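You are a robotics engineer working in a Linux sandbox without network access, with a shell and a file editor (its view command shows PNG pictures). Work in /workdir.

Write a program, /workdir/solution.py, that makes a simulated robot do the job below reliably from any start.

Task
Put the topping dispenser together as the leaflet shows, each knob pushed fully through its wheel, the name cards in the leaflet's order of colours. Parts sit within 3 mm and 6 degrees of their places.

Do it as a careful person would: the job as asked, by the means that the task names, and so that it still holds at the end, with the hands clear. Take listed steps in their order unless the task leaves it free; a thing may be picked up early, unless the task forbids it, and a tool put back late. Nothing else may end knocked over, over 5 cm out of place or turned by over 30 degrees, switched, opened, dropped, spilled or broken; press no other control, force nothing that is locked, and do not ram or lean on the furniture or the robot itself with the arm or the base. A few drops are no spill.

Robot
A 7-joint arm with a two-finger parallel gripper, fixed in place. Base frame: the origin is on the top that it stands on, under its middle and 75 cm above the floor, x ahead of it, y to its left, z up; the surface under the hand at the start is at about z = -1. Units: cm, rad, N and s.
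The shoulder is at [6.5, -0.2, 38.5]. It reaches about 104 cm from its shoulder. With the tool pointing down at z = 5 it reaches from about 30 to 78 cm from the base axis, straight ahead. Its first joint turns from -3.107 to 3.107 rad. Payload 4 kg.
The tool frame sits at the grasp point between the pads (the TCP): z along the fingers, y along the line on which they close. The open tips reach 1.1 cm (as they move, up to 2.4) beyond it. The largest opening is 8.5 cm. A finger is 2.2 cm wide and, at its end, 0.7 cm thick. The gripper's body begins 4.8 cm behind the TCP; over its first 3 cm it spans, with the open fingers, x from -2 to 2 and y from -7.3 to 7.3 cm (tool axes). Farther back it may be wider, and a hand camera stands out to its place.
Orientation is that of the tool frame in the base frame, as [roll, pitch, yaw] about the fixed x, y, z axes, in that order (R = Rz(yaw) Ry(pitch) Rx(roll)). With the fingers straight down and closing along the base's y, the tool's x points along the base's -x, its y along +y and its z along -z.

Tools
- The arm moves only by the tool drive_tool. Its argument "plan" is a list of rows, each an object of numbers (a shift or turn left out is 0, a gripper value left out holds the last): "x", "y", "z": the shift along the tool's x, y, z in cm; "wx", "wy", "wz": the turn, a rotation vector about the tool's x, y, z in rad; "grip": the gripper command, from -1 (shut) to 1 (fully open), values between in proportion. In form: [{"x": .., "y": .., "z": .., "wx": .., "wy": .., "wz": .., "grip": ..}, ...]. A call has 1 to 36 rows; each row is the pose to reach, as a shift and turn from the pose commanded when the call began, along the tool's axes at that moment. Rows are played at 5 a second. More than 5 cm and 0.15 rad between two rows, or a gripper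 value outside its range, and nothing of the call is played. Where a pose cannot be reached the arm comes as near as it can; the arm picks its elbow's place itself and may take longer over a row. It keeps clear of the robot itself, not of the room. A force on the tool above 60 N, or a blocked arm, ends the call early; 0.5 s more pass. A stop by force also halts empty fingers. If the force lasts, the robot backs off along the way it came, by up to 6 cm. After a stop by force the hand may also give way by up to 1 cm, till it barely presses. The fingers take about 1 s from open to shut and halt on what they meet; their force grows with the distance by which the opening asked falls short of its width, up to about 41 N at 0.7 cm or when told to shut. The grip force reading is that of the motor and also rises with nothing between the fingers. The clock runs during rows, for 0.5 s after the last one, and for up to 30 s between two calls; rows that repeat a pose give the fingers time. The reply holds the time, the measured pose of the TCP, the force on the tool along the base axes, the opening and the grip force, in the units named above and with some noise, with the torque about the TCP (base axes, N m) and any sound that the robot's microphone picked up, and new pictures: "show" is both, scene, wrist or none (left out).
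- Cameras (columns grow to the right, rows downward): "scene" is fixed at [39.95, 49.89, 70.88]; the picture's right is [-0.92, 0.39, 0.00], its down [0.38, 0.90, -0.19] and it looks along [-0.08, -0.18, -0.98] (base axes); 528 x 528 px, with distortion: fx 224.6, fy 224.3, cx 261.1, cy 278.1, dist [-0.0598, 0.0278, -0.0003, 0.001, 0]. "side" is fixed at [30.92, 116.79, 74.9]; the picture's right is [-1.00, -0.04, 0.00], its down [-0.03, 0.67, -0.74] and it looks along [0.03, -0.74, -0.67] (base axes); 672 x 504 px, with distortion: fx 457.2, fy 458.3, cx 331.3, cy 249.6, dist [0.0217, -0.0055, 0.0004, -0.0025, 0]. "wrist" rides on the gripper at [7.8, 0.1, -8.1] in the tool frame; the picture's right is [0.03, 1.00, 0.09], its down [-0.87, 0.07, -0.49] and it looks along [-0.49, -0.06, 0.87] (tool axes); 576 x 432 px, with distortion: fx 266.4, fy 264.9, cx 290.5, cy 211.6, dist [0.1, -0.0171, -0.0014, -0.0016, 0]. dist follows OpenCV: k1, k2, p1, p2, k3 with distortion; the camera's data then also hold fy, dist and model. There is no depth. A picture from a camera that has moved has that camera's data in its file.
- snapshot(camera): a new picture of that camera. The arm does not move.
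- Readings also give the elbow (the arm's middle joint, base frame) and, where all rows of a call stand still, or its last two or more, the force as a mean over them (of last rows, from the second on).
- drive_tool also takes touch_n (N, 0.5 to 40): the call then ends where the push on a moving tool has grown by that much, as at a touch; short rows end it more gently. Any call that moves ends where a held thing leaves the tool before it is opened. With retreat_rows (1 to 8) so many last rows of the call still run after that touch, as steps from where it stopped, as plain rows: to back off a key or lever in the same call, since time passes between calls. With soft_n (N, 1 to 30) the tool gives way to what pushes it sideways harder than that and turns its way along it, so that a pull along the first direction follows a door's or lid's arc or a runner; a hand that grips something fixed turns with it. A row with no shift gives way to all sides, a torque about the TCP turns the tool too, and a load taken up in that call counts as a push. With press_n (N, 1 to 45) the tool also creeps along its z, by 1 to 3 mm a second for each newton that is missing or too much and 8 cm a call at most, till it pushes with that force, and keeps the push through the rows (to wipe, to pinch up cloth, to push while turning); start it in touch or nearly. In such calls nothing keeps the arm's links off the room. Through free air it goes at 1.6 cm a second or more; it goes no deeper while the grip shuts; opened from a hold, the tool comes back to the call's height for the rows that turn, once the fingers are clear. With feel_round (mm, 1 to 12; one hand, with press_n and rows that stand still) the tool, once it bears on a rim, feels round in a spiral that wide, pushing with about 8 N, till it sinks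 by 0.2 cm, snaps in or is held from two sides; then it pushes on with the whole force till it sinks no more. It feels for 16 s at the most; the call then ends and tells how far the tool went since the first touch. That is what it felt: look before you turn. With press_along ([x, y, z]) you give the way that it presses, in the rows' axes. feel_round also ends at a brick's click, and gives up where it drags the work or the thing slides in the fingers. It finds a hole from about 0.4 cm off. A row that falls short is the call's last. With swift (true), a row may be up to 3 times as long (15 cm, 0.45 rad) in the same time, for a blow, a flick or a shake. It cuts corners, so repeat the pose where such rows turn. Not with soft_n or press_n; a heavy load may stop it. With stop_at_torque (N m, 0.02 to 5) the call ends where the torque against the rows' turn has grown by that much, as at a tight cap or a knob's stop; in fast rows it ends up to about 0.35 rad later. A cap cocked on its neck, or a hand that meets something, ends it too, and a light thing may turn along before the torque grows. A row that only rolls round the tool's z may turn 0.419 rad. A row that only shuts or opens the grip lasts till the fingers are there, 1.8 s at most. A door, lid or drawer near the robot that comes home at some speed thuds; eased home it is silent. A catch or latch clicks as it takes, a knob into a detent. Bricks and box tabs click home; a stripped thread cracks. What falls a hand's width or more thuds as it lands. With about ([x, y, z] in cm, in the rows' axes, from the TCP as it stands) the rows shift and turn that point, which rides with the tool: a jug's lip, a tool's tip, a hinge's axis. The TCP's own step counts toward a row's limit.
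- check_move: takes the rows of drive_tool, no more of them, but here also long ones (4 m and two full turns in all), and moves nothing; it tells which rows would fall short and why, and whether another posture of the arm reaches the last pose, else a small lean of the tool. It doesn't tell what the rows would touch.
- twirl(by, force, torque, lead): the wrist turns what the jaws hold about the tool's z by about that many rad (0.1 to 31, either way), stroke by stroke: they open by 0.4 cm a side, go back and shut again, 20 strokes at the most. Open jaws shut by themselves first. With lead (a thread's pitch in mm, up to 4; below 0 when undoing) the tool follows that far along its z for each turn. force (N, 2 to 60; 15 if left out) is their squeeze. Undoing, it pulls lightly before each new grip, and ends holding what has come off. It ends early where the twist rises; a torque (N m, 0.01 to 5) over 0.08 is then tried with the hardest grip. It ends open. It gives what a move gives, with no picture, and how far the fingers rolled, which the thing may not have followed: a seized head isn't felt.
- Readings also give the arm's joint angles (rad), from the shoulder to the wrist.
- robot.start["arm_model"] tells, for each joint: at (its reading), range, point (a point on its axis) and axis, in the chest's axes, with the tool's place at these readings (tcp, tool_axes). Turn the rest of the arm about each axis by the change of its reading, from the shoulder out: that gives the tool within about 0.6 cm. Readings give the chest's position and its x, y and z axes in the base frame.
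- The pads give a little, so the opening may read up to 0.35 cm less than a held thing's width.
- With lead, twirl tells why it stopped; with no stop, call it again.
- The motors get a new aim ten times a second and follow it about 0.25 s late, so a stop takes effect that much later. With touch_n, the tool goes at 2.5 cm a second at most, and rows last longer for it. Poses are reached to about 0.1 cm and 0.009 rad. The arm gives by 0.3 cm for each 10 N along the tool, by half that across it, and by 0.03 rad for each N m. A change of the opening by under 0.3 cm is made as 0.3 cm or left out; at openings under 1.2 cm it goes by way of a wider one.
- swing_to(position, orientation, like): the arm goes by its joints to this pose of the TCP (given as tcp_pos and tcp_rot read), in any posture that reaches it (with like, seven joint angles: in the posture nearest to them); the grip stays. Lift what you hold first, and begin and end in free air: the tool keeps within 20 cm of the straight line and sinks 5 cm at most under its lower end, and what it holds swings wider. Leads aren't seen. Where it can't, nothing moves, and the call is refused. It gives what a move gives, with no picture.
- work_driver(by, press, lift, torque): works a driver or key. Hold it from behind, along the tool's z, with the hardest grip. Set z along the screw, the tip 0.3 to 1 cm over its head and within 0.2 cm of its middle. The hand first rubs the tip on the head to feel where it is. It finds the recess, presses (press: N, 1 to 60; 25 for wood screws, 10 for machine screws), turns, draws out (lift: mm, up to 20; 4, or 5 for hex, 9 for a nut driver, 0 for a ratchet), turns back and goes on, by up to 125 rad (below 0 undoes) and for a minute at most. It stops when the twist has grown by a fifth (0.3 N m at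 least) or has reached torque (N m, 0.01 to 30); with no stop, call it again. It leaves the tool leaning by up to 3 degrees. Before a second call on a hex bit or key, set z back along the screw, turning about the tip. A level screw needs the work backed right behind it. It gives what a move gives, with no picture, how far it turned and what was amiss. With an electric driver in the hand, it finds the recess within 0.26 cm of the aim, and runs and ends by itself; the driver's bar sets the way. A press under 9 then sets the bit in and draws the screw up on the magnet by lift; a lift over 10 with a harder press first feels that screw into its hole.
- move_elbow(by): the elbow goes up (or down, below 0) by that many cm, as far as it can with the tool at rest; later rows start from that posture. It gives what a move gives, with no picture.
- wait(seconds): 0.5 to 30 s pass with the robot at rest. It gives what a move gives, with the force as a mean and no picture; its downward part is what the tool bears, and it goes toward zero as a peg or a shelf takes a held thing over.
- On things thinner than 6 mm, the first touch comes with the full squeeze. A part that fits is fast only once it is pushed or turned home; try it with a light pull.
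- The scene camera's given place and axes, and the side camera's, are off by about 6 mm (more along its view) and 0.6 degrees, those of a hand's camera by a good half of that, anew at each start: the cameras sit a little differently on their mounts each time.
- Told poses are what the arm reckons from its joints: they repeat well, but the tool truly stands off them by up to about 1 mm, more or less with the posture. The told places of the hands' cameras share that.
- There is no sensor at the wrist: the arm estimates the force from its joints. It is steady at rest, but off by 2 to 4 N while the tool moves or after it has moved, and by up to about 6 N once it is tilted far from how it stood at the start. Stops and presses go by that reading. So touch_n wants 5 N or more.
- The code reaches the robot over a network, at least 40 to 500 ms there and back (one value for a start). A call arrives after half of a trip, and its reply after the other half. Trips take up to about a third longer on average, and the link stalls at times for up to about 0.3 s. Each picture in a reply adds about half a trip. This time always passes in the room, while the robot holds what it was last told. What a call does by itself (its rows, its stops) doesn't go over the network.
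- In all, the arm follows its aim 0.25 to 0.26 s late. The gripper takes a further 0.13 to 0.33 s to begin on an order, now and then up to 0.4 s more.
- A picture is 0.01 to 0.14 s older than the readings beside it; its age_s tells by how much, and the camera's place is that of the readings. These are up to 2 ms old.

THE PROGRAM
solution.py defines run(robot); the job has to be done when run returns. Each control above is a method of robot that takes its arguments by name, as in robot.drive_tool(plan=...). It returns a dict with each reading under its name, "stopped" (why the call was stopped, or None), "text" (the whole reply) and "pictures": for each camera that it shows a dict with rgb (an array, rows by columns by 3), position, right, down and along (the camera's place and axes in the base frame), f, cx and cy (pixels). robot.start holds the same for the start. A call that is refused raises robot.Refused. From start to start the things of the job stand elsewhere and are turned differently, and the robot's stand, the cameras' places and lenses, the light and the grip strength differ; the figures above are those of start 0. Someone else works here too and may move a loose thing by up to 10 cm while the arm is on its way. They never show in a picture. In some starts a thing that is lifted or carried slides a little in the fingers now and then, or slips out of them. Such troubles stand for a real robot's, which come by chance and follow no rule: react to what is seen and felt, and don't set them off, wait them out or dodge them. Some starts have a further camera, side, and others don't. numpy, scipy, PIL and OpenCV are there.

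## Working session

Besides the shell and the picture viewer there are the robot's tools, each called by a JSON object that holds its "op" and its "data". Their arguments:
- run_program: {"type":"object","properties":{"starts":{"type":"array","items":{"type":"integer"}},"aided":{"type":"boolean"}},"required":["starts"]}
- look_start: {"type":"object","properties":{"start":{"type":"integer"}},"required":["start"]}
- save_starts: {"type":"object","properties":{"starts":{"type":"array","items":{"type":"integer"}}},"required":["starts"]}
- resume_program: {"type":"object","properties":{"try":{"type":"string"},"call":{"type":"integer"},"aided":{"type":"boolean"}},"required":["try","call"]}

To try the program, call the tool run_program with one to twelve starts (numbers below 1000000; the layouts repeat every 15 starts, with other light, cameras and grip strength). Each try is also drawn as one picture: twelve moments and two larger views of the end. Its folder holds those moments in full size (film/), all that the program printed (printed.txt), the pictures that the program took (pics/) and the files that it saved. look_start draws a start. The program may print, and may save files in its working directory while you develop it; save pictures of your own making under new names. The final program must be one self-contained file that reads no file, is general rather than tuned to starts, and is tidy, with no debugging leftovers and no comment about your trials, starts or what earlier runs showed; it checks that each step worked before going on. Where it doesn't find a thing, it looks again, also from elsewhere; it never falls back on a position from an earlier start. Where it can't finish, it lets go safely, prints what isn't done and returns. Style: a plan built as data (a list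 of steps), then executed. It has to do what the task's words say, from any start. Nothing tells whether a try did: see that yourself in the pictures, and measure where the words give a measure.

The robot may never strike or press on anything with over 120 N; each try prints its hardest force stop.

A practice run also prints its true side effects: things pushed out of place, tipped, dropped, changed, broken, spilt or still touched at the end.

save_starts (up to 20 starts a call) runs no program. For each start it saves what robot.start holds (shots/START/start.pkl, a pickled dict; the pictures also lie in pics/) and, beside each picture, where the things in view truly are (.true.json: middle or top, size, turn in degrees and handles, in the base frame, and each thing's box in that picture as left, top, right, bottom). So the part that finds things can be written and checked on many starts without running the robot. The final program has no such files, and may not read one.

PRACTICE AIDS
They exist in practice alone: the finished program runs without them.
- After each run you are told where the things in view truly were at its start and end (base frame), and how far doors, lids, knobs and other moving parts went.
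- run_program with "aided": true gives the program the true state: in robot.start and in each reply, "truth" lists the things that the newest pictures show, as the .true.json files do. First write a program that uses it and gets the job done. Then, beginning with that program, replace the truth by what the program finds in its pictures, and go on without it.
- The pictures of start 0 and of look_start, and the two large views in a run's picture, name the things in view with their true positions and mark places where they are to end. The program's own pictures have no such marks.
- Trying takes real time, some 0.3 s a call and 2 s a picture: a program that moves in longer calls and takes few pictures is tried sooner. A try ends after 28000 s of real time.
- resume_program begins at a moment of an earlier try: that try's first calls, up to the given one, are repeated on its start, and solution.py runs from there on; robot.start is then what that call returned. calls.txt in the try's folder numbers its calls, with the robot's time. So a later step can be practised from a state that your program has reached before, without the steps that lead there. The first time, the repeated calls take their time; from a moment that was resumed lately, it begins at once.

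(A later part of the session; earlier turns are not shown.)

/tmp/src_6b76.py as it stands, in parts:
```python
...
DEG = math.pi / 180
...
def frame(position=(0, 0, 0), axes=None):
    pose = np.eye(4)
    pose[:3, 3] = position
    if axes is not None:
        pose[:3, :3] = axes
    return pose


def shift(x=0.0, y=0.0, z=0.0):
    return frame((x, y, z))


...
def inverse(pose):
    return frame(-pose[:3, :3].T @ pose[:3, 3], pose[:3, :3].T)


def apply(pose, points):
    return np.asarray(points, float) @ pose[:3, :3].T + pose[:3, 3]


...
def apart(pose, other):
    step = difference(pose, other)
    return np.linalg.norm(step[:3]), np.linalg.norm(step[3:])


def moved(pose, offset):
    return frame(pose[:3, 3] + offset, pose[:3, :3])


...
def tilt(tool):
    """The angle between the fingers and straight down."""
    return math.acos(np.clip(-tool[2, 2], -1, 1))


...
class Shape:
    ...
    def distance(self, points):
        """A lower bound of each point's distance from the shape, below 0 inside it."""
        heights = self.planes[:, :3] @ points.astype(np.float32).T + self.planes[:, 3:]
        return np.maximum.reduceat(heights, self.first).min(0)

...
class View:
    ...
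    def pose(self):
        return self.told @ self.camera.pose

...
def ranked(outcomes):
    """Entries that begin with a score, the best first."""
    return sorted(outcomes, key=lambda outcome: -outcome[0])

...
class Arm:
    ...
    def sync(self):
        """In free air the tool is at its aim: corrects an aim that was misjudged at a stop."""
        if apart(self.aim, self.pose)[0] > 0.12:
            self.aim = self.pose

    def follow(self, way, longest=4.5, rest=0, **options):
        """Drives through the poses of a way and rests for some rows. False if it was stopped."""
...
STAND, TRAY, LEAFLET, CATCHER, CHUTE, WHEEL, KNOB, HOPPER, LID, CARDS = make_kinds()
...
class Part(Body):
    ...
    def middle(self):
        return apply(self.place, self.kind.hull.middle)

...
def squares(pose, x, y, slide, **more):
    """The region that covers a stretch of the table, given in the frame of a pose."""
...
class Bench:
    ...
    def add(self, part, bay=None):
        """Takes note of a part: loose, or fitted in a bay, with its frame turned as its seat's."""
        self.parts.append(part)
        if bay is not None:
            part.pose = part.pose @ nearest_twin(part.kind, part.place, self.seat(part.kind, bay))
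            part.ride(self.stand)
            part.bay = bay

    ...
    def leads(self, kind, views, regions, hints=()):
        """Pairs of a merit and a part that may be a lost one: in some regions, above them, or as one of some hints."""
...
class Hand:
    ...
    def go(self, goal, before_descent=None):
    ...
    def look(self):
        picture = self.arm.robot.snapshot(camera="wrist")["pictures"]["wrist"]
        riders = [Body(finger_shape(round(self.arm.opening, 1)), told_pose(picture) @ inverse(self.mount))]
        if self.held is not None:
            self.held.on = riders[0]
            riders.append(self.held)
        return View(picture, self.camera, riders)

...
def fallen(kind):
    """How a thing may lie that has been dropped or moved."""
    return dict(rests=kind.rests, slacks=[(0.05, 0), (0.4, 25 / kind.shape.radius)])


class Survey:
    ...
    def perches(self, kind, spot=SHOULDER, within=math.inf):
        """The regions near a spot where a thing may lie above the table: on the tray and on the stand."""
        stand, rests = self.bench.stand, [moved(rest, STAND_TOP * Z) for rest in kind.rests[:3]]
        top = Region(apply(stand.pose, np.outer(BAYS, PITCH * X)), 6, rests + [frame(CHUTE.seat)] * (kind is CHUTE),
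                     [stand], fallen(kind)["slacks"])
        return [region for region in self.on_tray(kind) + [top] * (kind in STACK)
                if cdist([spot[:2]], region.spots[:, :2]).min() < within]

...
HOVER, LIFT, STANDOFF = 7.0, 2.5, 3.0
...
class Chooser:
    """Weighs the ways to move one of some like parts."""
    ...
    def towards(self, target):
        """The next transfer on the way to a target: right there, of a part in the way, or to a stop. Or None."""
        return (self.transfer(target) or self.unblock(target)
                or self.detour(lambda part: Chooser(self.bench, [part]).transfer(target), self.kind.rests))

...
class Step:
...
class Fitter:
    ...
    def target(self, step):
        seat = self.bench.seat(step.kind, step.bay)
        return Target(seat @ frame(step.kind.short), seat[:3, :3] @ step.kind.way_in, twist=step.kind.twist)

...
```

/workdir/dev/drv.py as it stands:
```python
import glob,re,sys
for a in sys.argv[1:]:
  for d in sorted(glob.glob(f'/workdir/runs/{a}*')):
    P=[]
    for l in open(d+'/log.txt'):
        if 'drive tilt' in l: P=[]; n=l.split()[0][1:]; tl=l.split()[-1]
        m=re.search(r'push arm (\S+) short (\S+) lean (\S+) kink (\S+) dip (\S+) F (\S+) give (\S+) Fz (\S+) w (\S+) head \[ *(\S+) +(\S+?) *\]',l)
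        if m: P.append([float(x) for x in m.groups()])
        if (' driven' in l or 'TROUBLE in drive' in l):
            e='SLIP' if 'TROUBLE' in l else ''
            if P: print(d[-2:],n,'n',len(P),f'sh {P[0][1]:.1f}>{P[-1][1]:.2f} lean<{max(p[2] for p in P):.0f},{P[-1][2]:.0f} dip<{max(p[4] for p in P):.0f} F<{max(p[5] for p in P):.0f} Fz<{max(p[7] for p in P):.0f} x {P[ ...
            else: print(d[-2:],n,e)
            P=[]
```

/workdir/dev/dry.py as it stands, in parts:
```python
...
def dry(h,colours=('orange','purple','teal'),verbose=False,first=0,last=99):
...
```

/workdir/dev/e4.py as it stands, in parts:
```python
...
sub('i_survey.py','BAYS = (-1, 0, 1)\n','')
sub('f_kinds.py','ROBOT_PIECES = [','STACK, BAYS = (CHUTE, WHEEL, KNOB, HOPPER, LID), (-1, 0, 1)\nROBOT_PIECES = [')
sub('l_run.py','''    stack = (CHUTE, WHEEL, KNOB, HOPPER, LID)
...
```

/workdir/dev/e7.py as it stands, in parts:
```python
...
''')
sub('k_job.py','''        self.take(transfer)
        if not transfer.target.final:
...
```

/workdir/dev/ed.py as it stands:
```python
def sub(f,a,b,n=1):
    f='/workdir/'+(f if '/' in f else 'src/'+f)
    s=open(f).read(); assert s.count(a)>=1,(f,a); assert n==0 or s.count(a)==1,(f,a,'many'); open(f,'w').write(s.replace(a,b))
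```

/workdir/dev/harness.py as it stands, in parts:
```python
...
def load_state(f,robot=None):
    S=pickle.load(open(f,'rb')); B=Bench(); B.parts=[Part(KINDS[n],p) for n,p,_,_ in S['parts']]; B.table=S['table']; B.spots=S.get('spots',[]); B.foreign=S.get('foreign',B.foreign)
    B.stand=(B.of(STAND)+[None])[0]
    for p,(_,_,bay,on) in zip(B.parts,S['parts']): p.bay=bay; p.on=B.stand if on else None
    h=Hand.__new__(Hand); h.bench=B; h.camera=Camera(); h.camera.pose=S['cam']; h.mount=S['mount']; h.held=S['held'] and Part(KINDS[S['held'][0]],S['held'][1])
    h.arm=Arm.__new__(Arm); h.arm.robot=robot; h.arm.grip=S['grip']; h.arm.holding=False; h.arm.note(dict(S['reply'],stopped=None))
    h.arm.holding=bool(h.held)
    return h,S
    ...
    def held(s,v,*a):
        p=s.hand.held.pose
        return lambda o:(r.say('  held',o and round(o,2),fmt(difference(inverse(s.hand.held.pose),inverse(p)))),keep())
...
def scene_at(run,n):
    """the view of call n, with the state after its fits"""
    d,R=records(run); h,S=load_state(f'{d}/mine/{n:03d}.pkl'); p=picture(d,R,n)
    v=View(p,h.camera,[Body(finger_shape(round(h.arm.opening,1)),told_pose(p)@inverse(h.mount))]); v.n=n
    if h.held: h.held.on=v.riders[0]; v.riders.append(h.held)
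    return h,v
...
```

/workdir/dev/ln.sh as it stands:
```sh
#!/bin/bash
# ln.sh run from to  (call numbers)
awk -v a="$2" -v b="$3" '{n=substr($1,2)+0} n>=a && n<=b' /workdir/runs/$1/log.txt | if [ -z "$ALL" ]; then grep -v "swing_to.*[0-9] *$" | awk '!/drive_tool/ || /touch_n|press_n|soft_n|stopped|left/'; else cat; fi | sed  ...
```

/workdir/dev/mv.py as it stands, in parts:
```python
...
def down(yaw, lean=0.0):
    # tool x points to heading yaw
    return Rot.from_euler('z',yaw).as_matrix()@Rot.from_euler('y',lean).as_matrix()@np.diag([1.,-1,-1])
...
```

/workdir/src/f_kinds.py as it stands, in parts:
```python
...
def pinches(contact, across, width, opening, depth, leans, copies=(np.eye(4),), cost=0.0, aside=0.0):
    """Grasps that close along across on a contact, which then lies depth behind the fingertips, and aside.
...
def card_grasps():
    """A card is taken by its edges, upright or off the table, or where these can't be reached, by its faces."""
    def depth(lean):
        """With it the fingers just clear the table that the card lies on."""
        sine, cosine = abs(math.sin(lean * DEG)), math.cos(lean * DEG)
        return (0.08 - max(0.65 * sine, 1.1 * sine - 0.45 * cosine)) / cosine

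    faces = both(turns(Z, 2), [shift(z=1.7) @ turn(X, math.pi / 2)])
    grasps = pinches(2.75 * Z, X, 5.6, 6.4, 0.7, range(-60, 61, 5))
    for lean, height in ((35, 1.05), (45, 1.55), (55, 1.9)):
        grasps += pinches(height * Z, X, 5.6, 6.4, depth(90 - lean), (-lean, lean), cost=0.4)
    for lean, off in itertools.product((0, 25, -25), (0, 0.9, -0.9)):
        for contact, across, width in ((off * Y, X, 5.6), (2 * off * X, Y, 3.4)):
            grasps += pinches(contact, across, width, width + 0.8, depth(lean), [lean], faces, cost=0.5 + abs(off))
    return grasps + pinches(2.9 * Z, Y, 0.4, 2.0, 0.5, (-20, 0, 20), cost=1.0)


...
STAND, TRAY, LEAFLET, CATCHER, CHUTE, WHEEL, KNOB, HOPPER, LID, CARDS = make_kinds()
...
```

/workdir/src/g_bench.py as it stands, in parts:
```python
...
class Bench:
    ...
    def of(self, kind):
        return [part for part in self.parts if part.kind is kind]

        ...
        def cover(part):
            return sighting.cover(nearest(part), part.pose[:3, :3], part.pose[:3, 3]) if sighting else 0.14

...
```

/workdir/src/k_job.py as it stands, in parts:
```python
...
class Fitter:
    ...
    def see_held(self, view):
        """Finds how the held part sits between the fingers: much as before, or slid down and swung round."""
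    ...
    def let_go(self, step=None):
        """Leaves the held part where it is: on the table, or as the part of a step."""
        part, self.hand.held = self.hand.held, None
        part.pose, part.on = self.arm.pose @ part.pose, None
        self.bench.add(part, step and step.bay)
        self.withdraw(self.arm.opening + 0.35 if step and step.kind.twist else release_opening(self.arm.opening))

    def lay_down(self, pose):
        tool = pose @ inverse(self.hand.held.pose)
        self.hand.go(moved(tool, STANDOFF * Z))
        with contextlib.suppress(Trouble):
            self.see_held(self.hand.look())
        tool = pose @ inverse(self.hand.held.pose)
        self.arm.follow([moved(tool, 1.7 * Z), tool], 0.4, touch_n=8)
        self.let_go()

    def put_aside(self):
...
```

```bash
cd /workdir; ALL=1 W=120 dev/ln.sh 050_start64 831 846;  ALL=1 W=120 dev/ln.sh 050_start72 714 728; grep -n "def leads" -A75 src/g_bench.py
```

```text
[831 settle purple card 0.62 -0.01 -0.01 -0.01 / -0.1 0 -0.5
[832 3 t9 [32.35 65.51 3.85] F [2.2, 1.0, 1.7] w 6.32 0 
[833 2 [32.34 65.52 4. ] F [2.0, 0.0, 4.3] w 5.6 17.6 
[834 5 [32.28 65.5 6.44] F [2.3, 1.4, 1.1] w 5.6 17.7 
[835 held 0.88 0.08 0.02 0.01 / -0.2 -6.1 0.1
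[835 TROUBLE in advance it has slid too far in the fingers
[835 lay_down [32.8 65.5 0. ]
[836 2 [33.99 65.33 12.99] F [2.6, 2.0, -0.6] w 5.6 18.1 
[837 4 [32.45 65.49 12.95] F [2.5, 0.8, 0.9] w 5.6 18.3 
[838 swing_to 0 [32.41 65.49 13.01] F [3.0, 1.3, 0.6] w 5.6 17.8 
[839 3 t15 [32.49 65.49 7.05] F [1.7, 2.2, 1.0] w 5.6 17.9 
[840 held 0.91 0.02 0.01 0 / -0.1 -0.7 0.0
[841 9 t8 [32.43 65.57 5.03] F [2.5, 0.5, 2.7] w 5.6 18.3 stopped in row 9: TOUCH
[842 2 [32.41 65.48 5.04] F [2.5, 1.1, 2.1] w 6.32 0.1 
[843 5 [30.14 65.57 11.64] F [2.4, 0.9, 1.2] w 6.32 0.1 
[843 look_again [32.3 65.5 6.4]
[844 2 [30.13 65.53 18.01] F [3.7, 1.4, 0.0] w 6.32 0.1 
[845 swing_to 0 [34.08 60.24 23.73] F [-0.3, 0.8, -0.8] w 6.32 0 
[714 2 [32.07 -7.64 16.87] F [-1.1, 2.1, -0.1] w 5.59 17.2 
[715 2 t15 [31.61 -7.03 14.33] F [-0.8, 1.3, 1.2] w 5.59 16.9 
[716 held 0.71 0.01 0.01 0 / 0 -0.5 -0.0
[716 stand 0.79 -0.07 0.03 0 / 0 0.0 0.0
[717 3 t9 [31.5 -7.1 11.87] F [0.7, 1.7, 0.9] w 5.59 17.0 
[718 held 0.69 0.02 0.01 0 / -0.1 -0.7 -0.0
[718 stand 0.76 -0.01 0.04 0 / 0 0 0.1
[718 TROUBLE in advance it has slid too far in the fingers
[718 lay_down [63.2 36.1 0.2]
[719 3 [33.36 -9.34 22.09] F [-0.4, 1.7, 1.2] w 5.59 17.2 
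[720 36 [62.05 18.47 22.03] F [-0.8, 1.9, 0.3] w 5.36 0.1 stopped in row 32: the held thing left the tool; the commanded
[720 TROUBLE in go it slipped out of the fingers
[721 2 [62.03 18.47 22.03] F [-0.9, 2.0, 0.2] w 6.55 0.1 
[723 swing_to 0 [40.6 -8.43 16.9 ] F [0.7, 3.1, -1.1] w 6.55 0.3 
[724 stand 0.78 0.03 -0.08 0 / 0 0 -0.2
[724 measure orange card (left) 0.25 0.03 -0.40 0.23 / 4.7 -0.4 0.3
[725 swing_to 0 [ 27.03 -13.73 18.18] F [-0.6, 2.2, 1.6] w 6.55 0 
[726 stand 0.77 0.05 -0.02 0 / 0 0 0.1
[726 measure orange card (left) 0.21 0.01 -0.15 -0.05 / 0.9 -0.2 0.2
[727 1 [ 27.01 -13.75 22.02] F [-0.3, 1.8, 2.1] w 6.55 0.1 
[728 swing_to 0 [39.16 -6.37 18.42] F [-0.6, 2.1, -1.4] w 6.55 0 
269:    def leads(self, kind, views, regions, hints=()):
270-        """Pairs of a merit and a part that may be a lost one: in some regions, above them, or as one of some hints."""
271-        def nearest(part):
272-            return self.best_views(views, part.middle, 3, 4)
273-
274-        def cover(part):
275-            return sighting.cover(nearest(part), part.pose[:3, :3], part.pose[:3, 3]) if sighting else 0.14
276-
277-        def plausible(part, air):
278-            return (len(nearest(part)) > 1 and not self.overlaps(part)
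279-                    and Room(self.without(self.of(LEAFLET)).parts, self.table).gap(part.pose, kind.hull, 3) < air)
280-
281-        sighting = kind not in (CATCHER, HOPPER, TRAY) and Sighting(kind.shape, views, self.parts)
282-        found = [(self.settle(part, nearest(part), 0.3, wobble=3) - 0.06, part) for part in hints if nearest(part)]
283-        for region in regions:
284-            for k, (_, agreement, part) in enumerate(self.matched(kind, views, region)):
285-                found.append((agreement, part))
286-                if k - len(region.spots) > (8 if ranked(found)[0][0] > 0.66 else 55):
287-                    break
288-        if sighting:
289-            found += self.sighted(kind, sighting, views, np.vstack([region.spots for region in regions]))
290-        found = [lead for lead in ranked(found) if plausible(lead[1], 2.0)]
291-        if found and found[0][0] < 0.6 and kind.shape.radius < 10:
292-            part = Part(kind, max(found, key=lambda lead: 0.2 * lead[0] + cover(lead[1]))[1].pose)
293-            found.append((self.tumble(part, nearest(part)) - 0.06, part))
294-        return ranked((score + min(cover(part), 0.3) / 2, part) for score, part in found if plausible(part, 0.8))
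295-
296-
297-def distinct_yaws(kind, rest):
298-    """The kind's yaws, without those at which it would look as at an earlier one."""
299-    repeats = [rotation_vector((rest @ twin @ inverse(rest))[:3, :3]) for twin in kind.twins]
300-    period = min([abs(w[2]) for w in repeats if abs(w[2]) > 0.1 and math.hypot(*w[:2]) < 0.01] + [2 * math.pi])
301-    return [yaw * DEG for yaw in kind.yaws if yaw * DEG < period - 0.01]
```

```bash
cd /workdir; sed -n 1,268p src/g_bench.py
```

```text
# ----------------------------------------------------------------------------------------------
# What is known to be on the table
# ----------------------------------------------------------------------------------------------

class Part(Body):
    def __init__(self, kind, pose):
        super().__init__(kind.shape, pose)
        self.kind, self.bay = kind, None

    @property
    def middle(self):
        return apply(self.place, self.kind.hull.middle)

    @property
    def corners(self):
        return apply(self.place, self.kind.hull.corners)


class Room:
    """The hulls that the hand and what it holds have to keep clear of."""

    def __init__(self, parts, floor):
        self.floor, self.hulls = floor, [part.kind.hull for part in parts]
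        self.inverses = [inverse(part.place) for part in parts]
        self.margins = [part.kind.margin if part.on is None or part.kind in (HOPPER, LID) else 0.0 for part in parts]
        self.middles = np.array([apply(part.place, part.kind.hull.middle) for part in parts])
        self.radii = np.array([hull.radius for hull in self.hulls]) + self.margins
        self.tall = [k for k, part in enumerate(parts) if part.kind is not ROBOT and part.corners[:, 2].max() > 15]

    def gap(self, pose, shape, most=2.0):
        """The least room round a shape at a pose, up to most."""
        most = min((shape.corners @ pose[2, :3]).min() + pose[2, 3] - self.floor, most)
        for k in np.flatnonzero(shape.distance(apply(inverse(pose), self.middles)) - self.radii < most):
            most = self.hulls[k].gap(shape, self.inverses[k] @ pose, most + self.margins[k]) - self.margins[k]
        return most

    def hand_gap(self, pose, opening, most=2.0):
        """The least room round the hand and the forearm, up to most."""
        forearm = apply(forearm_pose(joints_for(pose)), np.outer(np.linspace(0, FOREARM, 9), Z))
        for k in self.tall:
            most = min(self.hulls[k].distance(apply(self.inverses[k], forearm)).min() - 6, most)
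        return self.gap(pose, hand_shape(round(opening, 1)), most)


@dataclass
class Region:
    """Where a search looks: in squares round some spots."""
    spots: np.ndarray
    slide: float  # half the side of a square
    rests: list = None  # how the thing lies there, if not as it usually does on the table
    ground: list = ()
    slacks: tuple = ((0.1, 0),)  # pairs of how far its height may be off and by how many degrees it may lean


def squares(pose, x, y, slide, **more):
    """The region that covers a stretch of the table, given in the frame of a pose."""
    ticks = 2 * slide * np.arange(-8, 9)
    spots = pose[:3, 3] + np.array(list(itertools.product(ticks, ticks, [0])))
    low, high = np.transpose([span(x), span(y)]) + [[-0.7 * slide], [0.7 * slide]]
    local = apply(inverse(pose), spots)[:, :2]
    return Region(spots[((local > low) & (local < high)).all(1)], slide, **more)


class Bench:
    """The things on the table, as the pictures have shown them."""

    SURE = 0.45

    def __init__(self):
        self.parts, self.stand, self.table = [Part(ROBOT, np.eye(4))], None, -1.0
        self.headroom = 0.0  # kept over the table for things that haven't been found yet
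        self.spots = np.zeros((0, 3))  # points of the table on which only things of the job have been seen
        self.foreign = np.zeros((0, 3))  # points that are taken by other things, off the table or unseen

    def add(self, part, bay=None):
        """Takes note of a part: loose, or fitted in a bay, with its frame turned as its seat's."""
        self.parts.append(part)
        if bay is not None:
            part.pose = part.pose @ nearest_twin(part.kind, part.place, self.seat(part.kind, bay))
            part.ride(self.stand)
            part.bay = bay

    def without(self, parts):
        other = copy.copy(self)
        other.parts = [part for part in self.parts if part not in parts]
        return other

    def built_up(self):
        """The bench as it will be when the lids are on."""
        later = self.without([part for part in self.parts if part.kind in STACK])
        for kind, bay in itertools.product(STACK, BAYS):
            later.add(Part(kind, later.seat(kind, bay)), bay)
        return later

    def of(self, kind):
        return [part for part in self.parts if part.kind is kind]

    def loose(self, kind):
        return [part for part in self.of(kind) if part.on is None]

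    def strays(self):
        """The loose parts that may be laid elsewhere on the table."""
        return [part for kind in (LID, CHUTE, WHEEL, HOPPER) for part in self.loose(kind)]

    def missing(self, kind):
        return kind.count - len(self.of(kind))

    def fitted(self, kind, bay):
        return next((part for part in self.of(kind) if part.bay == bay), None)

    def host(self, kind, bay):
        return self.stand if kind.host is STAND else self.fitted(kind.host, bay)

    def seat(self, kind, bay):
        """Where a part of a kind belongs in a bay."""
        return self.host(kind, bay).place @ shift(bay * PITCH if kind.host is STAND else 0) @ frame(kind.seat)

    def far_bays_first(self, kind):
        """The bays in the order in which no part of a kind has to be carried over one that is in already."""
        side = sum(apply(inverse(self.stand.pose), part.middle)[0] for part in self.loose(kind))
        return sorted(BAYS, key=lambda bay: bay * side)

    def off_seat(self, part):
        return difference(self.seat(part.kind, part.bay), part.place)

    def seated(self, part):
        off = self.off_seat(part)
        leaning = np.linalg.norm(off[3:] * (1, part.kind not in (WHEEL, KNOB), 1))
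        return off[:3] @ part.kind.outward < 0.24 and np.linalg.norm(off[:3]) < 0.35 and leaning < 4.5 * DEG

    def reseat(self, part, off=(0,) * 6):
        """Takes a fitted part to be off its seat by a shift and turn."""
        part.pose = inverse(self.stand.pose) @ nudged(self.seat(part.kind, part.bay), off)

    def snug(self, part):
        """Brings the pose of a part that sits in its place within the play that it has there."""
        play = np.r_[0.11, 0.11, 0.03, np.array([0.25, 0.25, 2]) * DEG]
        self.reseat(part, np.clip(self.off_seat(part), -play, play))

    def room(self, *leave_out):
        return Room([part for part in self.parts if part not in leave_out], self.table + self.headroom)

    def clutter_height(self, poses):
        """The top of the tallest loose part that someone may have moved under some tool poses."""
        way = np.array(poses)[:, :2, 3]
        return max([self.table + self.headroom] + [part.corners[:, 2].max() for part in self.parts if part.kind.host
                                                   and part.on is None and cdist(way, part.corners[:, :2]).min() < 16])

    def under(self, points):
        """Whether the table lies under all of some points."""
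        return cdist(points[:, :2], self.spots[:, :2]).min(1).max() < 2

    def inland(self, point):
        """A level shift that leads from a point away from the table's edge; the nearer that is, the longer."""
        offsets = (self.spots - point) * (1, 1, 0)
        near = offsets[np.linalg.norm(offsets, axis=1) < 22]
        return 1.4 * near.sum(0) / (len(near) + 1)

    def level(self):
        """Sets the stand level, and takes the table's height from it."""
        self.stand.pose = frame(self.stand.pose[:3, 3]) @ turn(Z, heading(self.stand.pose))
        self.table = self.stand.pose[2, 3]

    def tiles(self, x, y, size):
        """The middles of squares that cover a stretch of the table, given in the stand's frame."""
        ticks = [np.linspace(low + size / 2, high - size / 2, math.ceil((high - low) / size)) for low, high in (x, y)]
        return apply(self.stand.pose, [(a, b, 0) for k, a in enumerate(ticks[0]) for b in ticks[1][::(-1) ** k]])

    def best_views(self, views, middle, radius, count):
        """The views that show a patch nearest, steepest and least hidden."""
        def badness(view):
            sight = view.pose[:3, 3] - middle
            return np.linalg.norm(sight) / min(unit(sight)[2], 0.9) ** 3 * (6 - 5 * view.share_seen(patch, screens))

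        patch = middle + np.c_[np.vstack([polygon(radius, 10), polygon(radius / 2, 5)]), np.zeros(15)]
        screens = [part for part in self.parts if part.kind in (ROBOT, STAND, LEAFLET)]
        return sorted((view for view in views if view.shows(view.project(middle))), key=badness)[:count]

    def settle(self, part, views, height=0.1, lookalikes=(np.eye(4),), wobble=0.0):
        """Fits a loose part to some views, starting from each of some turns. Returns how well it agrees."""
        def belief(cm, degrees):
            return Belief(part, (cm, cm, height), (wobble, wobble, degrees), frame(part.middle))

        wobble = wobble or part.kind.wobble
        start, guesses, outcomes = part.pose, [], [(0.0, part.pose)]
        for lookalike in lookalikes:
            part.pose = start @ lookalike
            guesses.append((seek(views, belief(0.5, min(30 / part.shape.radius, 10)), self.parts), part.pose))
        for share, part.pose in ranked(guesses)[:2]:
            if share > 0.35:
                seek(views, belief(0.25, 15 / part.shape.radius), self.parts, 8)
                outcomes.append((fit([(view, part) for view in views], [belief(0.5, 5)], self.parts), part.pose))
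        agreement, part.pose = ranked(outcomes)[0]
        return agreement

    def tumble(self, part, views):
        """Fits a loose part to some views in whatever attitude, near where it is. Returns how well it agrees."""
        middle, outcomes = part.kind.hull.middle, []
        guesses = [(0, frame(part.middle, axes) @ frame(-middle)) for axes in Rotation.random(200, 0).as_matrix()]
        for keep, cm, degrees, reach in ((40, (0.4, 0.4, 0.8), 9, 20), (12, 0.4, 7, 14), (4, 0.3, 5, 14)):
            for k, (_, part.pose) in enumerate(guesses):
                guesses[k] = seek(views, Belief(part, cm, degrees, frame(part.middle)), self.parts, reach), part.pose
            guesses = ranked(guesses)[:keep]
        for _, part.pose in guesses:
            outcomes.append((self.settle(part, views, 0.3, part.kind.lookalikes, 3), part.pose))
        agreement, part.pose = ranked(outcomes)[0]
        return agreement

    def out_of_bounds(self, points):
        """Which points are where no part can be: in or on the robot's foot, or far from the table."""
        off = cdist(points[:, :2], self.spots[:, :2]).min(1) > 7 if len(self.spots) else np.hypot(*points.T[:2]) > 90
        return off | (ROBOT.hull.distance(np.minimum(points, (math.inf, math.inf, 9))) < 2.5)

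    def overlaps(self, part):
        if self.out_of_bounds(part.middle[None])[0]:
            return True
        return any(np.linalg.norm(other.middle - part.middle) < 2.2
                   or other.kind.hull.distance(apply(inverse(other.place), [part.middle]))[0] < 0
                   for other in self.parts if other is not part and other.kind is not TRAY)

    def matched(self, kind, views, region):
        """Parts of a kind that may lie in a region, the likeliest first, each after its likeness and agreement."""
        sign, slide, candidates, distinct = kind.sign or kind.shape, region.slide, [], []
        for spot, rest in itertools.product(region.spots, region.rests or kind.rests[:1]):
            body = Body(sign, moved(rest, (*(spot - apply(rest, sign.middle))[:2], self.table)))
            for view in self.best_views(views, apply(body.pose, sign.middle), 0.7 * (slide + sign.radius), kind.glances):
                candidates += matches(view, body, distinct_yaws(kind, rest), slide, self.parts, region.ground)
        for likeness, pose in ranked(candidates):
            if len(distinct) < 100 and not self.overlaps(Part(kind, pose)) and \
                    all(cm > 0.7 or rad > 0.2 for cm, rad in (apart(pose, other) for _, other in distinct)):
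                distinct.append((likeness, pose))
        for likeness, pose in distinct:
            nearest = self.best_views(views, apply(pose, sign.middle), sign.radius, 3) or views[:1]
            closer = matches(nearest[0], Body(sign, pose), np.arange(-1, 2) * kind.yaws.step * DEG, max(slide / 4, 1.5),
                             self.parts, region.ground)
            likeness, pose = ranked(closer or [(likeness, pose)])[0]
            for height, wobble in region.slacks:
                part = Part(kind, pose)
                agreement = self.settle(part, nearest, height, kind.lookalikes, wobble) - 0.06 * bool(wobble)
                yield likeness, agreement - 0.12 * (cdist([part.middle[:2]], self.foreign[:, :2]) < 1.5).any(), part

    def search(self, kind, views, region, count=1, least=0.48):
        """Looks for things of a kind in a region, and adds up to count of them."""
        def add_better_than(need):
            for _, agreement, part in ranked(found):
                if len(added) < count and agreement > need and part not in added and not self.overlaps(part):
                    added.append(part)
                    self.parts.append(part)
            return added

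        found, added = [], []
        for likeness, agreement, part in self.matched(kind, views, region) if count else ():
            found.append((agreement ** 2 * likeness, agreement, part))
            if len(found) >= 5 + 4 * count and len(add_better_than(max(least, 0.6))) == count:
                break
        return add_better_than(least)

    def sighted(self, kind, sighting, views, middles):
        """Parts of a kind in any attitude where its colours show near some middles, each after its agreement."""
        top = max(part.corners[:, 2].max() for part in self.parts if part.kind not in (ROBOT, LEAFLET))
        spots = sighting.spots((*middles.min(0)[:2] - 9, self.table), (*middles.max(0)[:2] + 9, top + 4))
        for spot in spots[~self.out_of_bounds(spots)][:4]:
            nearest = self.best_views(views, spot, 3, 4)
            for pose in sighting.poses(nearest, spot, self.table) if nearest else ():
                part = Part(kind, pose)
                yield self.settle(part, nearest, 0.3, wobble=5) - 0.06, part
```

```bash
cd /workdir/dev; grep -n "tray = Kind" -A3 ../src/f_kinds.py; python - <<'E'
from ed import sub
sub('g_bench.py','''        return ranked((score + min(cover(part), 0.3) / 2, part) for score, part in found if plausible(part, 0.8))
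''','''        return ranked((score + min(cover(part), 0.3) / 2 - 0.06 * sunk(part), part)
                      for score, part in found if plausible(part, 0.8))
''')
sub('g_bench.py','''        def plausible(part, air):
''','''        def sunk(part):
            return any(tray.shape.distance(apply(inverse(tray.pose), [part.middle]))[0] < 0 for tray in self.of(TRAY))

        def plausible(part, air):
''')
sub('f_kinds.py','''    grasps = pinches(2.75 * Z, X, 5.6, 6.4, 0.7, range(-60, 61, 5))
''','''    grasps = pinches(2.75 * Z, X, 5.6, 6.4, 0.7, [side * lean for lean in range(33, 60, 5) for side in (-1, 1)])
    grasps += pinches(2.75 * Z, X, 5.6, 6.4, 0.7, range(-25, 26, 10), cost=0.5)  # too steep to pass the hoppers
''')
sub('k_job.py','''        tool = pose @ inverse(self.hand.held.pose)
        self.hand.go(moved(tool, STANDOFF * Z))
        with contextlib.suppress(Trouble):
            self.see_held(self.hand.look())
        tool = pose @ inverse(self.hand.held.pose)
        self.arm.follow([moved(tool, 1.7 * Z), tool], 0.4, touch_n=8)
        self.let_go()
''','''        """Sets the held part down. Where it meets a rim, as that of a card's slot, it tries a little to one side."""
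        self.hand.go(moved(pose @ inverse(self.hand.held.pose), STANDOFF * Z))
        for aside in (0, 0.1, -0.1, 0.2, -0.2, 0.3, -0.3):
            if aside:
                self.arm.follow([moved(self.arm.pose, 0.8 * Z)], rest=1)
                self.arm.sync()
            with contextlib.suppress(Trouble):
                self.see_held(self.hand.look())
            tool = pose @ shift(y=aside) @ inverse(self.hand.held.pose)
            self.arm.follow([moved(tool, 1.7 * Z), tool], 0.3, touch_n=8)
            if apart(self.arm.pose, tool)[0] < 0.7:
                break
        self.let_go()
''')
E
cat dryr.py | head -30; grep -n "def look_again" -A48 ../src/i_survey.py
```

```text
103:    tray = Kind("tray", tray_shape(), tray_shape(), range(0, 360, 10), margin=0.0,
104-                lookalikes=[upright, shift(y=-11.2) @ turn(Z, half)], count=1)
105-    leaflet = Kind("leaflet", leaflet_shape(), Shape([prism([(0, 0), (15, 26.3), (20, 26.3), (20, 0)], 0, 20.7)], 2),
106-                   range(0, 360, 8), sign=leaflet_shape((0, 20.7), (0, 9.5)), glances=3, margin=1.0, count=1)
from dry import *
seed=int(sys.argv[1]); rng=np.random.default_rng(seed); runs=[r for r in sorted(glob.glob('/workdir/runs/03*/mine/step0.pkl')+glob.glob('/workdir/runs/04*/mine/step0.pkl')) if '031_start35' not in r]; t0=time.time(); n=0
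while time.time()-t0<float(sys.argv[2]):
    f=runs[rng.integers(len(runs))]; h,S=load_state(f); B=h.bench; s=rng.integers(15); st=true_stand(s); st[2,3]=B.table
    M=st@rest(*rng.normal(0,2,2),0,rng.normal(0,4))@inverse(B.stand.pose)
    for p in B.parts[1:]: p.pose=M@p.pose
    B.spots=apply(M,B.spots); B.foreign=apply(M,B.foreign)
    if min(Room(B.parts[:1],-9).gap(p.pose,p.kind.hull) for p in B.parts[1:] if p.kind is not LEAFLET)<-0.3 or max(math.hypot(p.middle[0]-6,p.middle[1]) for p in B.parts)>88: continue
    n+=1; os.makedirs('/tmp/mine',exist_ok=True); os.chdir('/tmp'); save_state(h,f'dry{seed}_{n}'); o=dry(h)
    if o: print(f'{seed}_{n}',s,B.stand.pose[:2,3].round(),round(heading(B.stand.pose)/DEG),*o,flush=True)
print(n)
60:    def look_again(self, spot):
61-        """Looks round a spot, and searches for whatever is missing or no longer where it was."""
62-        def near(kind):
63-            slide = 14 if kind.shape.radius > 10 else 6
64-            return self.perches(kind, spot, 20) + [squares(frame(spot), 12, 12, slide, **fallen(kind))]
65-
66-        bench, spot = self.bench, np.array([*spot[:2], self.bench.table])
67-        self.views, self.doubts = [], []
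68-        bench.headroom = 13.0
69-        for direction in ((0, 0, -1), (0.5, 0.3, -1), (-0.5, 0.3, -1), (0, -0.5, -1)):
70-            self.glance(spot, 34, along(bench.stand.pose[:3, :3] @ direction))
71-        for part in [part for part in bench.parts if part.kind in ON_TABLE + ON_TRAY and part.on is None]:
72-            others = [other for other in bench.parts if other is not part and other.kind is not TRAY]
73-            views = [view for view in self.views if view.share_seen(part.corners, others) > 0.9]
74-            if len(views) > 1 and bench.settle(part, views, 0.02) < bench.SURE:
75-                bench.parts.remove(part)
76-        self.check_stand()
77-        self.track_down(near)
78-        bench.headroom = 0.0
79-
80-    def look_everywhere(self):
81-        """Searches the whole table for what is missing. In the end a doubtful find is better than none."""
82-        self.bench.headroom = 13.0
83-        self.insist(lambda: self.track_down(lambda kind: self.perches(kind) + [self.anywhere(kind, **fallen(kind))]))
84-        for merit, part in ranked(self.doubts):
85-            if merit > 0.55 and self.bench.missing(part.kind) and not self.bench.overlaps(part):
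86-                self.accept(part)
87-        self.bench.headroom = 0.0
88-
89-    def check_stand(self):
90-        """Follows the stand, with all that is on it, if it has been moved."""
91-        bench, stand, before, everything = self.bench, self.bench.stand, self.bench.stand.pose, self.bench.parts
92-        views = [view for view in self.views if view.share_seen(stand.corners) > 0.6]
93-        if len(views) > 1 and bench.settle(stand, views, 0.01) < bench.SURE:
94-            bench.parts = [part for part in everything if stand not in (part, part.on)]
95-            found = bench.search(STAND, views, squares(before, 0, 0, 14, slacks=[(0.01, 0)]))
96-            stand.pose, bench.parts = found[0].pose if found else before, everything
97-
98-    def glance(self, target, distance, dislike):
99-        with contextlib.suppress(Trouble):
100-            self.views.append(self.hand.look_at(target, distance, dislike))
101-
102-    def overlook(self, spacing, distance, direction):
103-        for spot in self.bench.tiles(*WORK_AREA, spacing):
104-            self.glance(spot, distance, along(self.bench.stand.pose[:3, :3] @ direction))
105-
106-    def circle_stand(self):
107-        poses = []
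108-        for bay in (0, 1, 1, 0, -1, -1):
```

```bash
cd /workdir/dev; python - <<'E'
from dry import *
run='050_start54'
h,S=load_state(f'/workdir/runs/{run}/mine/723.pkl'); B=h.bench; K=CARDS['orange']
for p in B.of(K): B.parts.remove(p)
sv=Survey(h); sv.views=[scene_at(run,n)[1] for n in (717,719,721,723)]
spot=np.array([21.2,60.8,B.table])
L=B.leads(K,sv.views,sv.perches(K,spot,20)+[squares(frame(spot),12,12,6,**fallen(K))])
for m,p in L[:4]: print(round(m,2),p.middle.round(2),p.pose[2,:3].round(2))
p=L[0][1]; B.add(p); F=Fitter(h); t=Chooser(B,[p]).towards(F.target(Step(K,-1))); print(B.table,t and (t.cost,t.target.final,t.grasp.width,tilt(p.pose@t.grasp.pose)/DEG))
seen=set()
for f in sorted(glob.glob('/workdir/runs/0[45]*/mine/step0.pkl'))[::-1]:
    run=f.split('/')[3]; s=int(run.split('start')[1])%15
    if s in seen or run.endswith('start51'): continue
    seen.add(s); h,S=load_state(f); o=dry(h,last=18); o+=dry(h,verbose=True,first=18,last=21); print(run,s,*o,flush=True)
E
```

```text
1.05 [23.9  62.08 -0.24] [0. 1. 0.]
1.04 [23.79 62.07  0.78] [ 0.   -0.96 -0.29]
1.04 [23.78 62.04  0.47] [ 0.04  1.   -0.05]
1.04 [23.79 62.07  0.78] [-0.    0.96 -0.28]
-0.5544353225927764 None
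050_start74 14 lay-chute oran3.2 purp4.1 teal4.7
050_start72 12 lay-lid lay-wheel oran4.6 purp4.2 teal3.3
050_start70 10 oran4.5 purp5.0 teal3.4
050_start67 7 oran5.0 purp3.9 teal3.3
050_start66 6 lay-wheel oran4.9 purp3.7 teal5.2
050_start64 4 lay-wheel oran4.8 purp5.2 teal3.2
050_start54 9 lay-lid lay-knob oran4.8 purp5.4 teal3.4
050_start50 5 oran3.1 purp3.6 teal4.9
049_start63 3 oran3.2 purp5.1 teal3.4
049_start62 2 oran4.8 purp5.2 teal3.2
049_start61 1 oran3.2 purp3.8 teal4.8
049_start56 11 oran3.3 purp3.8 teal3.3
049_start38 8 lay-wheel oran4.5 purp5.0 teal3.3
046_start60 0 lay-lid lay-wheel oran3.8 purp5.2 teal4.8
046_start58 13 oran3.5 purp3.7 teal4.7
```

```bash
cd /workdir/dev; grep -n "def distance" -A8 ../src/b_shape.py; python - <<'E'
from dry import *
run='050_start54'
h,S=load_state(f'/workdir/runs/{run}/mine/723.pkl'); B=h.bench; K=CARDS['orange']
t=B.of(TRAY)[0]; q=apply(inverse(t.pose),[[23.9,62.08,-0.24]]); print(t.pose[:3,3],q,t.shape.distance(q))
E
```

```text
89:    def distance(self, points):
90-        """A lower bound of each point's distance from the shape, below 0 inside it."""
91-        heights = self.planes[:, :3] @ points.astype(np.float32).T + self.planes[:, 3:]
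92-        return np.maximum.reduceat(heights, self.first).min(0)
93-
94-    def surface(self, count):
95-        """Points strewn evenly over the shape, with their normals and colours."""
96-        points = np.random.default_rng(0).uniform(self.low - 0.1, self.high + 0.1, (100 * count, 3))
97-        points = points[np.abs(self.distance(points) - 0.05) < 0.05][:count]
[25.088 54.211 -0.872] [[ 7.659 -2.129  0.735]] [0.135]
```

```bash
cd /workdir/dev; python - <<'E'
from ed import sub
sub('g_bench.py','''            return any(tray.shape.distance(apply(inverse(tray.pose), [part.middle]))[0] < 0 for tray in self.of(TRAY))
''','''            return max([0] + [-tray.shape.distance(apply(inverse(tray.pose) @ part.pose, part.shape.corners)).min()
                              for tray in self.of(TRAY) if kind is not TRAY])
''')
E
python - <<'E'
from dry import *
run='050_start54'
h,S=load_state(f'/workdir/runs/{run}/mine/723.pkl'); B=h.bench; K=CARDS['orange']
for p in B.of(K): B.parts.remove(p)
sv=Survey(h); sv.views=[scene_at(run,n)[1] for n in (717,719,721,723)]
spot=np.array([21.2,60.8,B.table])
L=B.leads(K,sv.views,sv.perches(K,spot,20)+[squares(frame(spot),12,12,6,**fallen(K))])
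for m,p in L[:4]: print(round(m,2),p.middle.round(2),p.pose[2,:3].round(2))
p=L[0][1]; B.add(p); F=Fitter(h); t=Chooser(B,[p]).towards(F.target(Step(K,-1))); print(B.table,t and (t.cost,t.target.final,t.grasp.width,tilt(p.pose@t.grasp.pose)/DEG))
E
cd ..; python dev/drv.py 050 | awk '{split($6,a,">"); if ($4>22 || a[2]>1.2 || (a[2]<0.5 && ($4>8 || a[2]>0.15))) print}'; W=130 dev/ln.sh 050_start50 76 84; W=130 dev/ln.sh 050_start64 420 430;  W=130 dev/ln.sh 050_start64 652 712 | grep -v "stand\|TOUCH"
```

```text
1.04 [23.79 62.07  0.78] [ 0.   -0.96 -0.29]
1.04 [23.79 62.07  0.78] [-0.    0.96 -0.28]
1.03 [23.79 62.07  0.78] [ 0.   -0.96 -0.29]
1.03 [23.79 62.07  0.78] [-0.    0.96 -0.28]
-0.5544353225927764 (np.float64(2.6468385869563775), False, 5.6, 8.002661094470152)
54 314 n 8 sh 0.9>0.21 lean<3,3 dip<3 F<11 Fz<9 x -0.03>-0.34 z 3.20>3.00 
64 299 n 6 sh 0.9>0.16 lean<1,1 dip<3 F<12 Fz<8 x 0.01>-0.05 z 3.19>3.27 
72 331 n 8 sh 0.9>0.18 lean<2,2 dip<3 F<8 Fz<7 x -0.06>-0.48 z 3.15>3.06 
72 469 n 9 sh 5.1>2.96 lean<2,2 dip<1 F<6 Fz<6 x 1.73>1.49 z 1.19>0.50 
74 288 n 8 sh 0.9>0.22 lean<1,1 dip<3 F<13 Fz<12 x 0.03>0.01 z 3.17>3.27 
[76 stand 0.91 0 0.01 0 / 0 0.0 -0.0
[76 take crumb catcher [ 47.4 -15.8 -0.7] tilt 0 w 0.3
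[79 settle crumb catcher 0.86 -0.09 0.01 0 / 0 -0.2 -0.1
[80 3 t9 [ 49.77 -20.69 3.23] F [-0.7, -1.6, 1.5] w 2.35 0.1 stopped in row 3: TOUCH
[82 TROUBLE in grip the fingers didn't close on it
[82 look_again [ 49.8 -20.6 10.2]
[422 settle knob 0.71 0 -0.03 -0.01 / 0.1 0.2 -0.3
[423 3 t9 [44.44 63.04 2.78] F [0.9, -0.5, 3.7] w 3.11 0.4 
[426 TROUBLE in see_held it can't be made out between the fingers
[426 lay_down [41.8 66. 1.8]
[429 TROUBLE in see_held it can't be made out between the fingers
[430 9 t8 [44.46 63.07 2.84] F [1.3, -0.4, 1.4] w 1.93 21.2 
[652 held 0.68 0.03 0.02 0 / 0 0.1 -0.2
[656 held 0.55 -0.04 0 0 / 0 0.5 0.1
[656 host 0.59 -0.06 0.02 -0.02 / 0.1 0 0.1
[657 3 t9 [25.04 33.99 28.78] F [1.0, 1.4, 0.4] w 2.36 23.7 
[658 held 0.54 0.01 0 0 / 0 0.3 -0.0
[658 host 0.42 0 0 0 / 0 0 -0.0
[658 insert tilt 1 [25.03 33.94 27.5 ]
[662 held 0.5 -0.01 0 0 / 0 -0.1 0.1
[662 host 0.46 -0.06 -0.10 0 / 0.1 0 1.1
[666 held 0.54 0.01 0 0 / -0.1 -0.6 0.2
[666 host 0.57 -0.02 0.05 0 / 0 0 -1.3
[670 held 0.5 -0.03 0 0 / -0.1 1.1 0.2
[670 host 0.38 0.04 0 0 / 0 0 -0.0
[674 held 0.48 -0.04 0 0 / -0.1 0.9 0.1
[674 host 0.58 -0.05 0.03 0 / 0 0 -1.6
[678 held 0.45 -0.01 0 0 / -0.1 0.4 0.1
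[678 host 0.46 0.04 0.02 0 / -0.1 0 -0.6
[682 held 0.49 0 0 0 / 0 0.1 0.0
[682 host 0.51 -0.02 -0.01 0 / 0 0 -0.2
[686 held 0.46 -0.02 0 0 / -0.1 0.1 0.1
[686 host 0.53 0.06 0.01 0 / 0 0 0.6
[690 held 0.46 0 0 0 / -0.1 0.2 0.1
[690 host 0.56 0.04 0 0 / 0 0 0.2
[694 held 0.47 -0.09 0 0.10 / -0.1 -0.2 0.3
[694 host 0.6 0 0 0 / 0 0.0 -0.0
[698 held 0.47 -0.01 0 0 / -0.1 0.3 0.2
[698 host 0.53 -0.05 -0.01 0 / 0 0 -0.3
[698 TROUBLE in insert it didn't go in
[698 lay_down [49.8 16. -0.4]
[703 5 t15 [50.11 15.88 6.9 ] F [0.7, 0.4, 0.0] w 2.36 23.4 
[704 held 0.49 0.01 0 0 / -0.1 0.1 0.3
[705 9 t8 [50.06 15.89 3.88] F [1.0, 0.3, 0.0] w 2.36 23.6 
[707 look_again [25.2 33.9 28.9]
[712 2 t15 [13.69 34.24 21.44] F [3.8, 1.5, 1.8] w 3.04 0 
```

```bash
cd /workdir/dev; python - <<'E'
import glob,re
for d in sorted(glob.glob('/workdir/runs/04[69]_*')+glob.glob('/workdir/runs/050_*')):
    out=[];tl=None;last=None;M={}
    for l in open(d+'/log.txt'):
        if 'drive tilt' in l: tl=l.split()[-1]; S=[]
        if 'push arm' in l: S.append(float(l.split('short')[1].split()[0]))
        if 'measure knob' in l:
            v=l.split(')')[1].split(); bay=l.split('(')[1][0]
            if float(v[2])>-0.45:
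                M.setdefault(bay,[f't{tl}',f'v{min(S):.2f}']).append(f'{-float(v[2]):.2f}')
    print(d[-11:],*[f'{b}:'+','.join(v) for b,v in M.items()])
E
ls ../runs/050_start54; cat res.py
```

```text
046_start38 l:t0,v0.02,0.01 m:t0,v-0.02,0.02 r:t1,v0.02,0.10
046_start45 l:t0,v0.01,-0.01 m:t0,v0.03,0.08 r:t0,v0.01,0.03
046_start50
046_start56
046_start57 l:t20,v0.16,0.09 m:t10,v0.09,0.01 r:t0,v0.05,0.03
046_start58 l:t0,v0.09,0.13 m:t0,v0.00,-0.03 r:t0,v0.07,-0.00
046_start59 l:t0,v0.10,-0.01 m:t10,v0.11,0.12 r:t0,v0.08,0.21
046_start60 l:t0,v0.04,0.04 m:t0,v0.03,0.11 r:t0,v0.06,0.06
049_start38 l:t0,v0.03,0.10 m:t0,v0.02,0.05 r:t0,v0.03,-0.04
049_start46 l:t9,v0.08,-0.01 m:t10,v0.05,0.04 r:t0,v0.05,0.03
049_start50
049_start54 l:t30,v0.10,0.13,0.29,0.27,0.21
049_start56 l:t0,v0.10,-0.02 m:t0,v0.11,0.14 r:t0,v0.07,0.02
049_start61 l:t19,v0.12,0.16 m:t10,v0.12,0.02 r:t0,v0.06,0.03
049_start62 l:t20,v0.11,0.17 m:t10,v0.08,0.01 r:t1,v0.05,0.03
049_start63 l:t0,v0.07,0.04 m:t10,v0.08,0.10 r:t1,v0.02,-0.01
050_start50 l:t30,v0.13,0.14 m:t20,v0.14,0.07 r:t10,v0.09,0.08
050_start54 l:t31,v0.21,0.24,0.23 m:t20,v0.14,0.13 r:t1,v0.09,0.04
050_start64 l:t20,v0.16,0.12,0.14 m:t10,v0.09,0.03 r:t0,v0.04,0.01
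050_start66 l:t0,v0.05,0.08 m:t0,v0.04,0.00 r:t0,v0.01,-0.01
050_start67 l:t10,v0.09,0.09 m:t0,v0.13,0.15 r:t0,v0.05,0.05
050_start70 l:t0,v0.12,0.11 m:t0,v0.04,-0.01 r:t0,v0.03,-0.01
050_start72 l:t20,v0.16,0.19 m:t10,v0.12,0.07 r:t0,v-0.00,0.01
050_start74 l:t20,v0.16,0.06 m:t20,v0.11,0.11,0.10 r:t1,v0.02,-0.02
calls.txt
film
film.png
log.txt
mine
pics
printed.txt
rec.pkl
solution.py
"""res.py RUN:K:END[:TAG] ... : resume script that picks the case by the tool's place"""
import sys,pickle
C=[]
for a in sys.argv[1:]:
    run,k,end,*tag=a.split(':'); tag=tag[0] if tag else f'step{k}'; S=pickle.load(open(f'/workdir/runs/{run}/mine/{tag}.pkl','rb')); print(run,'call',S['n'])
    C.append((list(S['reply']['tcp_pos']),run,int(k),int(end),tag,S['n']))
open('/workdir/solution.py','w').write(f'''import sys
sys.path.insert(0,'/workdir/dev')
from harness import *
def run(robot):
  _,run,k,end,tag,n=min({C},key=lambda c:math.dist(c[0],robot.start['tcp_pos']))
  r=Proxy(robot,n); h,S=load_state(f'/workdir/runs/{{run}}/mine/{{tag}}.pkl',r); r.hand=h; instrument(r); j=job_from(h); r.colours=S['colours']
  try:
    plan=make_plan(r.colours,h.bench.far_bays_first)
    if 'again' in tag: j.recover(plan[k],h.arm.pose[:3,3])
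    r.k=k-1
    for step in plan[k:end]:
        why=j.carry_out(step)
        if why: print('NOT DONE',step,why)
    j.finish()
  except Exception as e:
    r.say(traceback.format_exc()); print(repr(e))
''')
```

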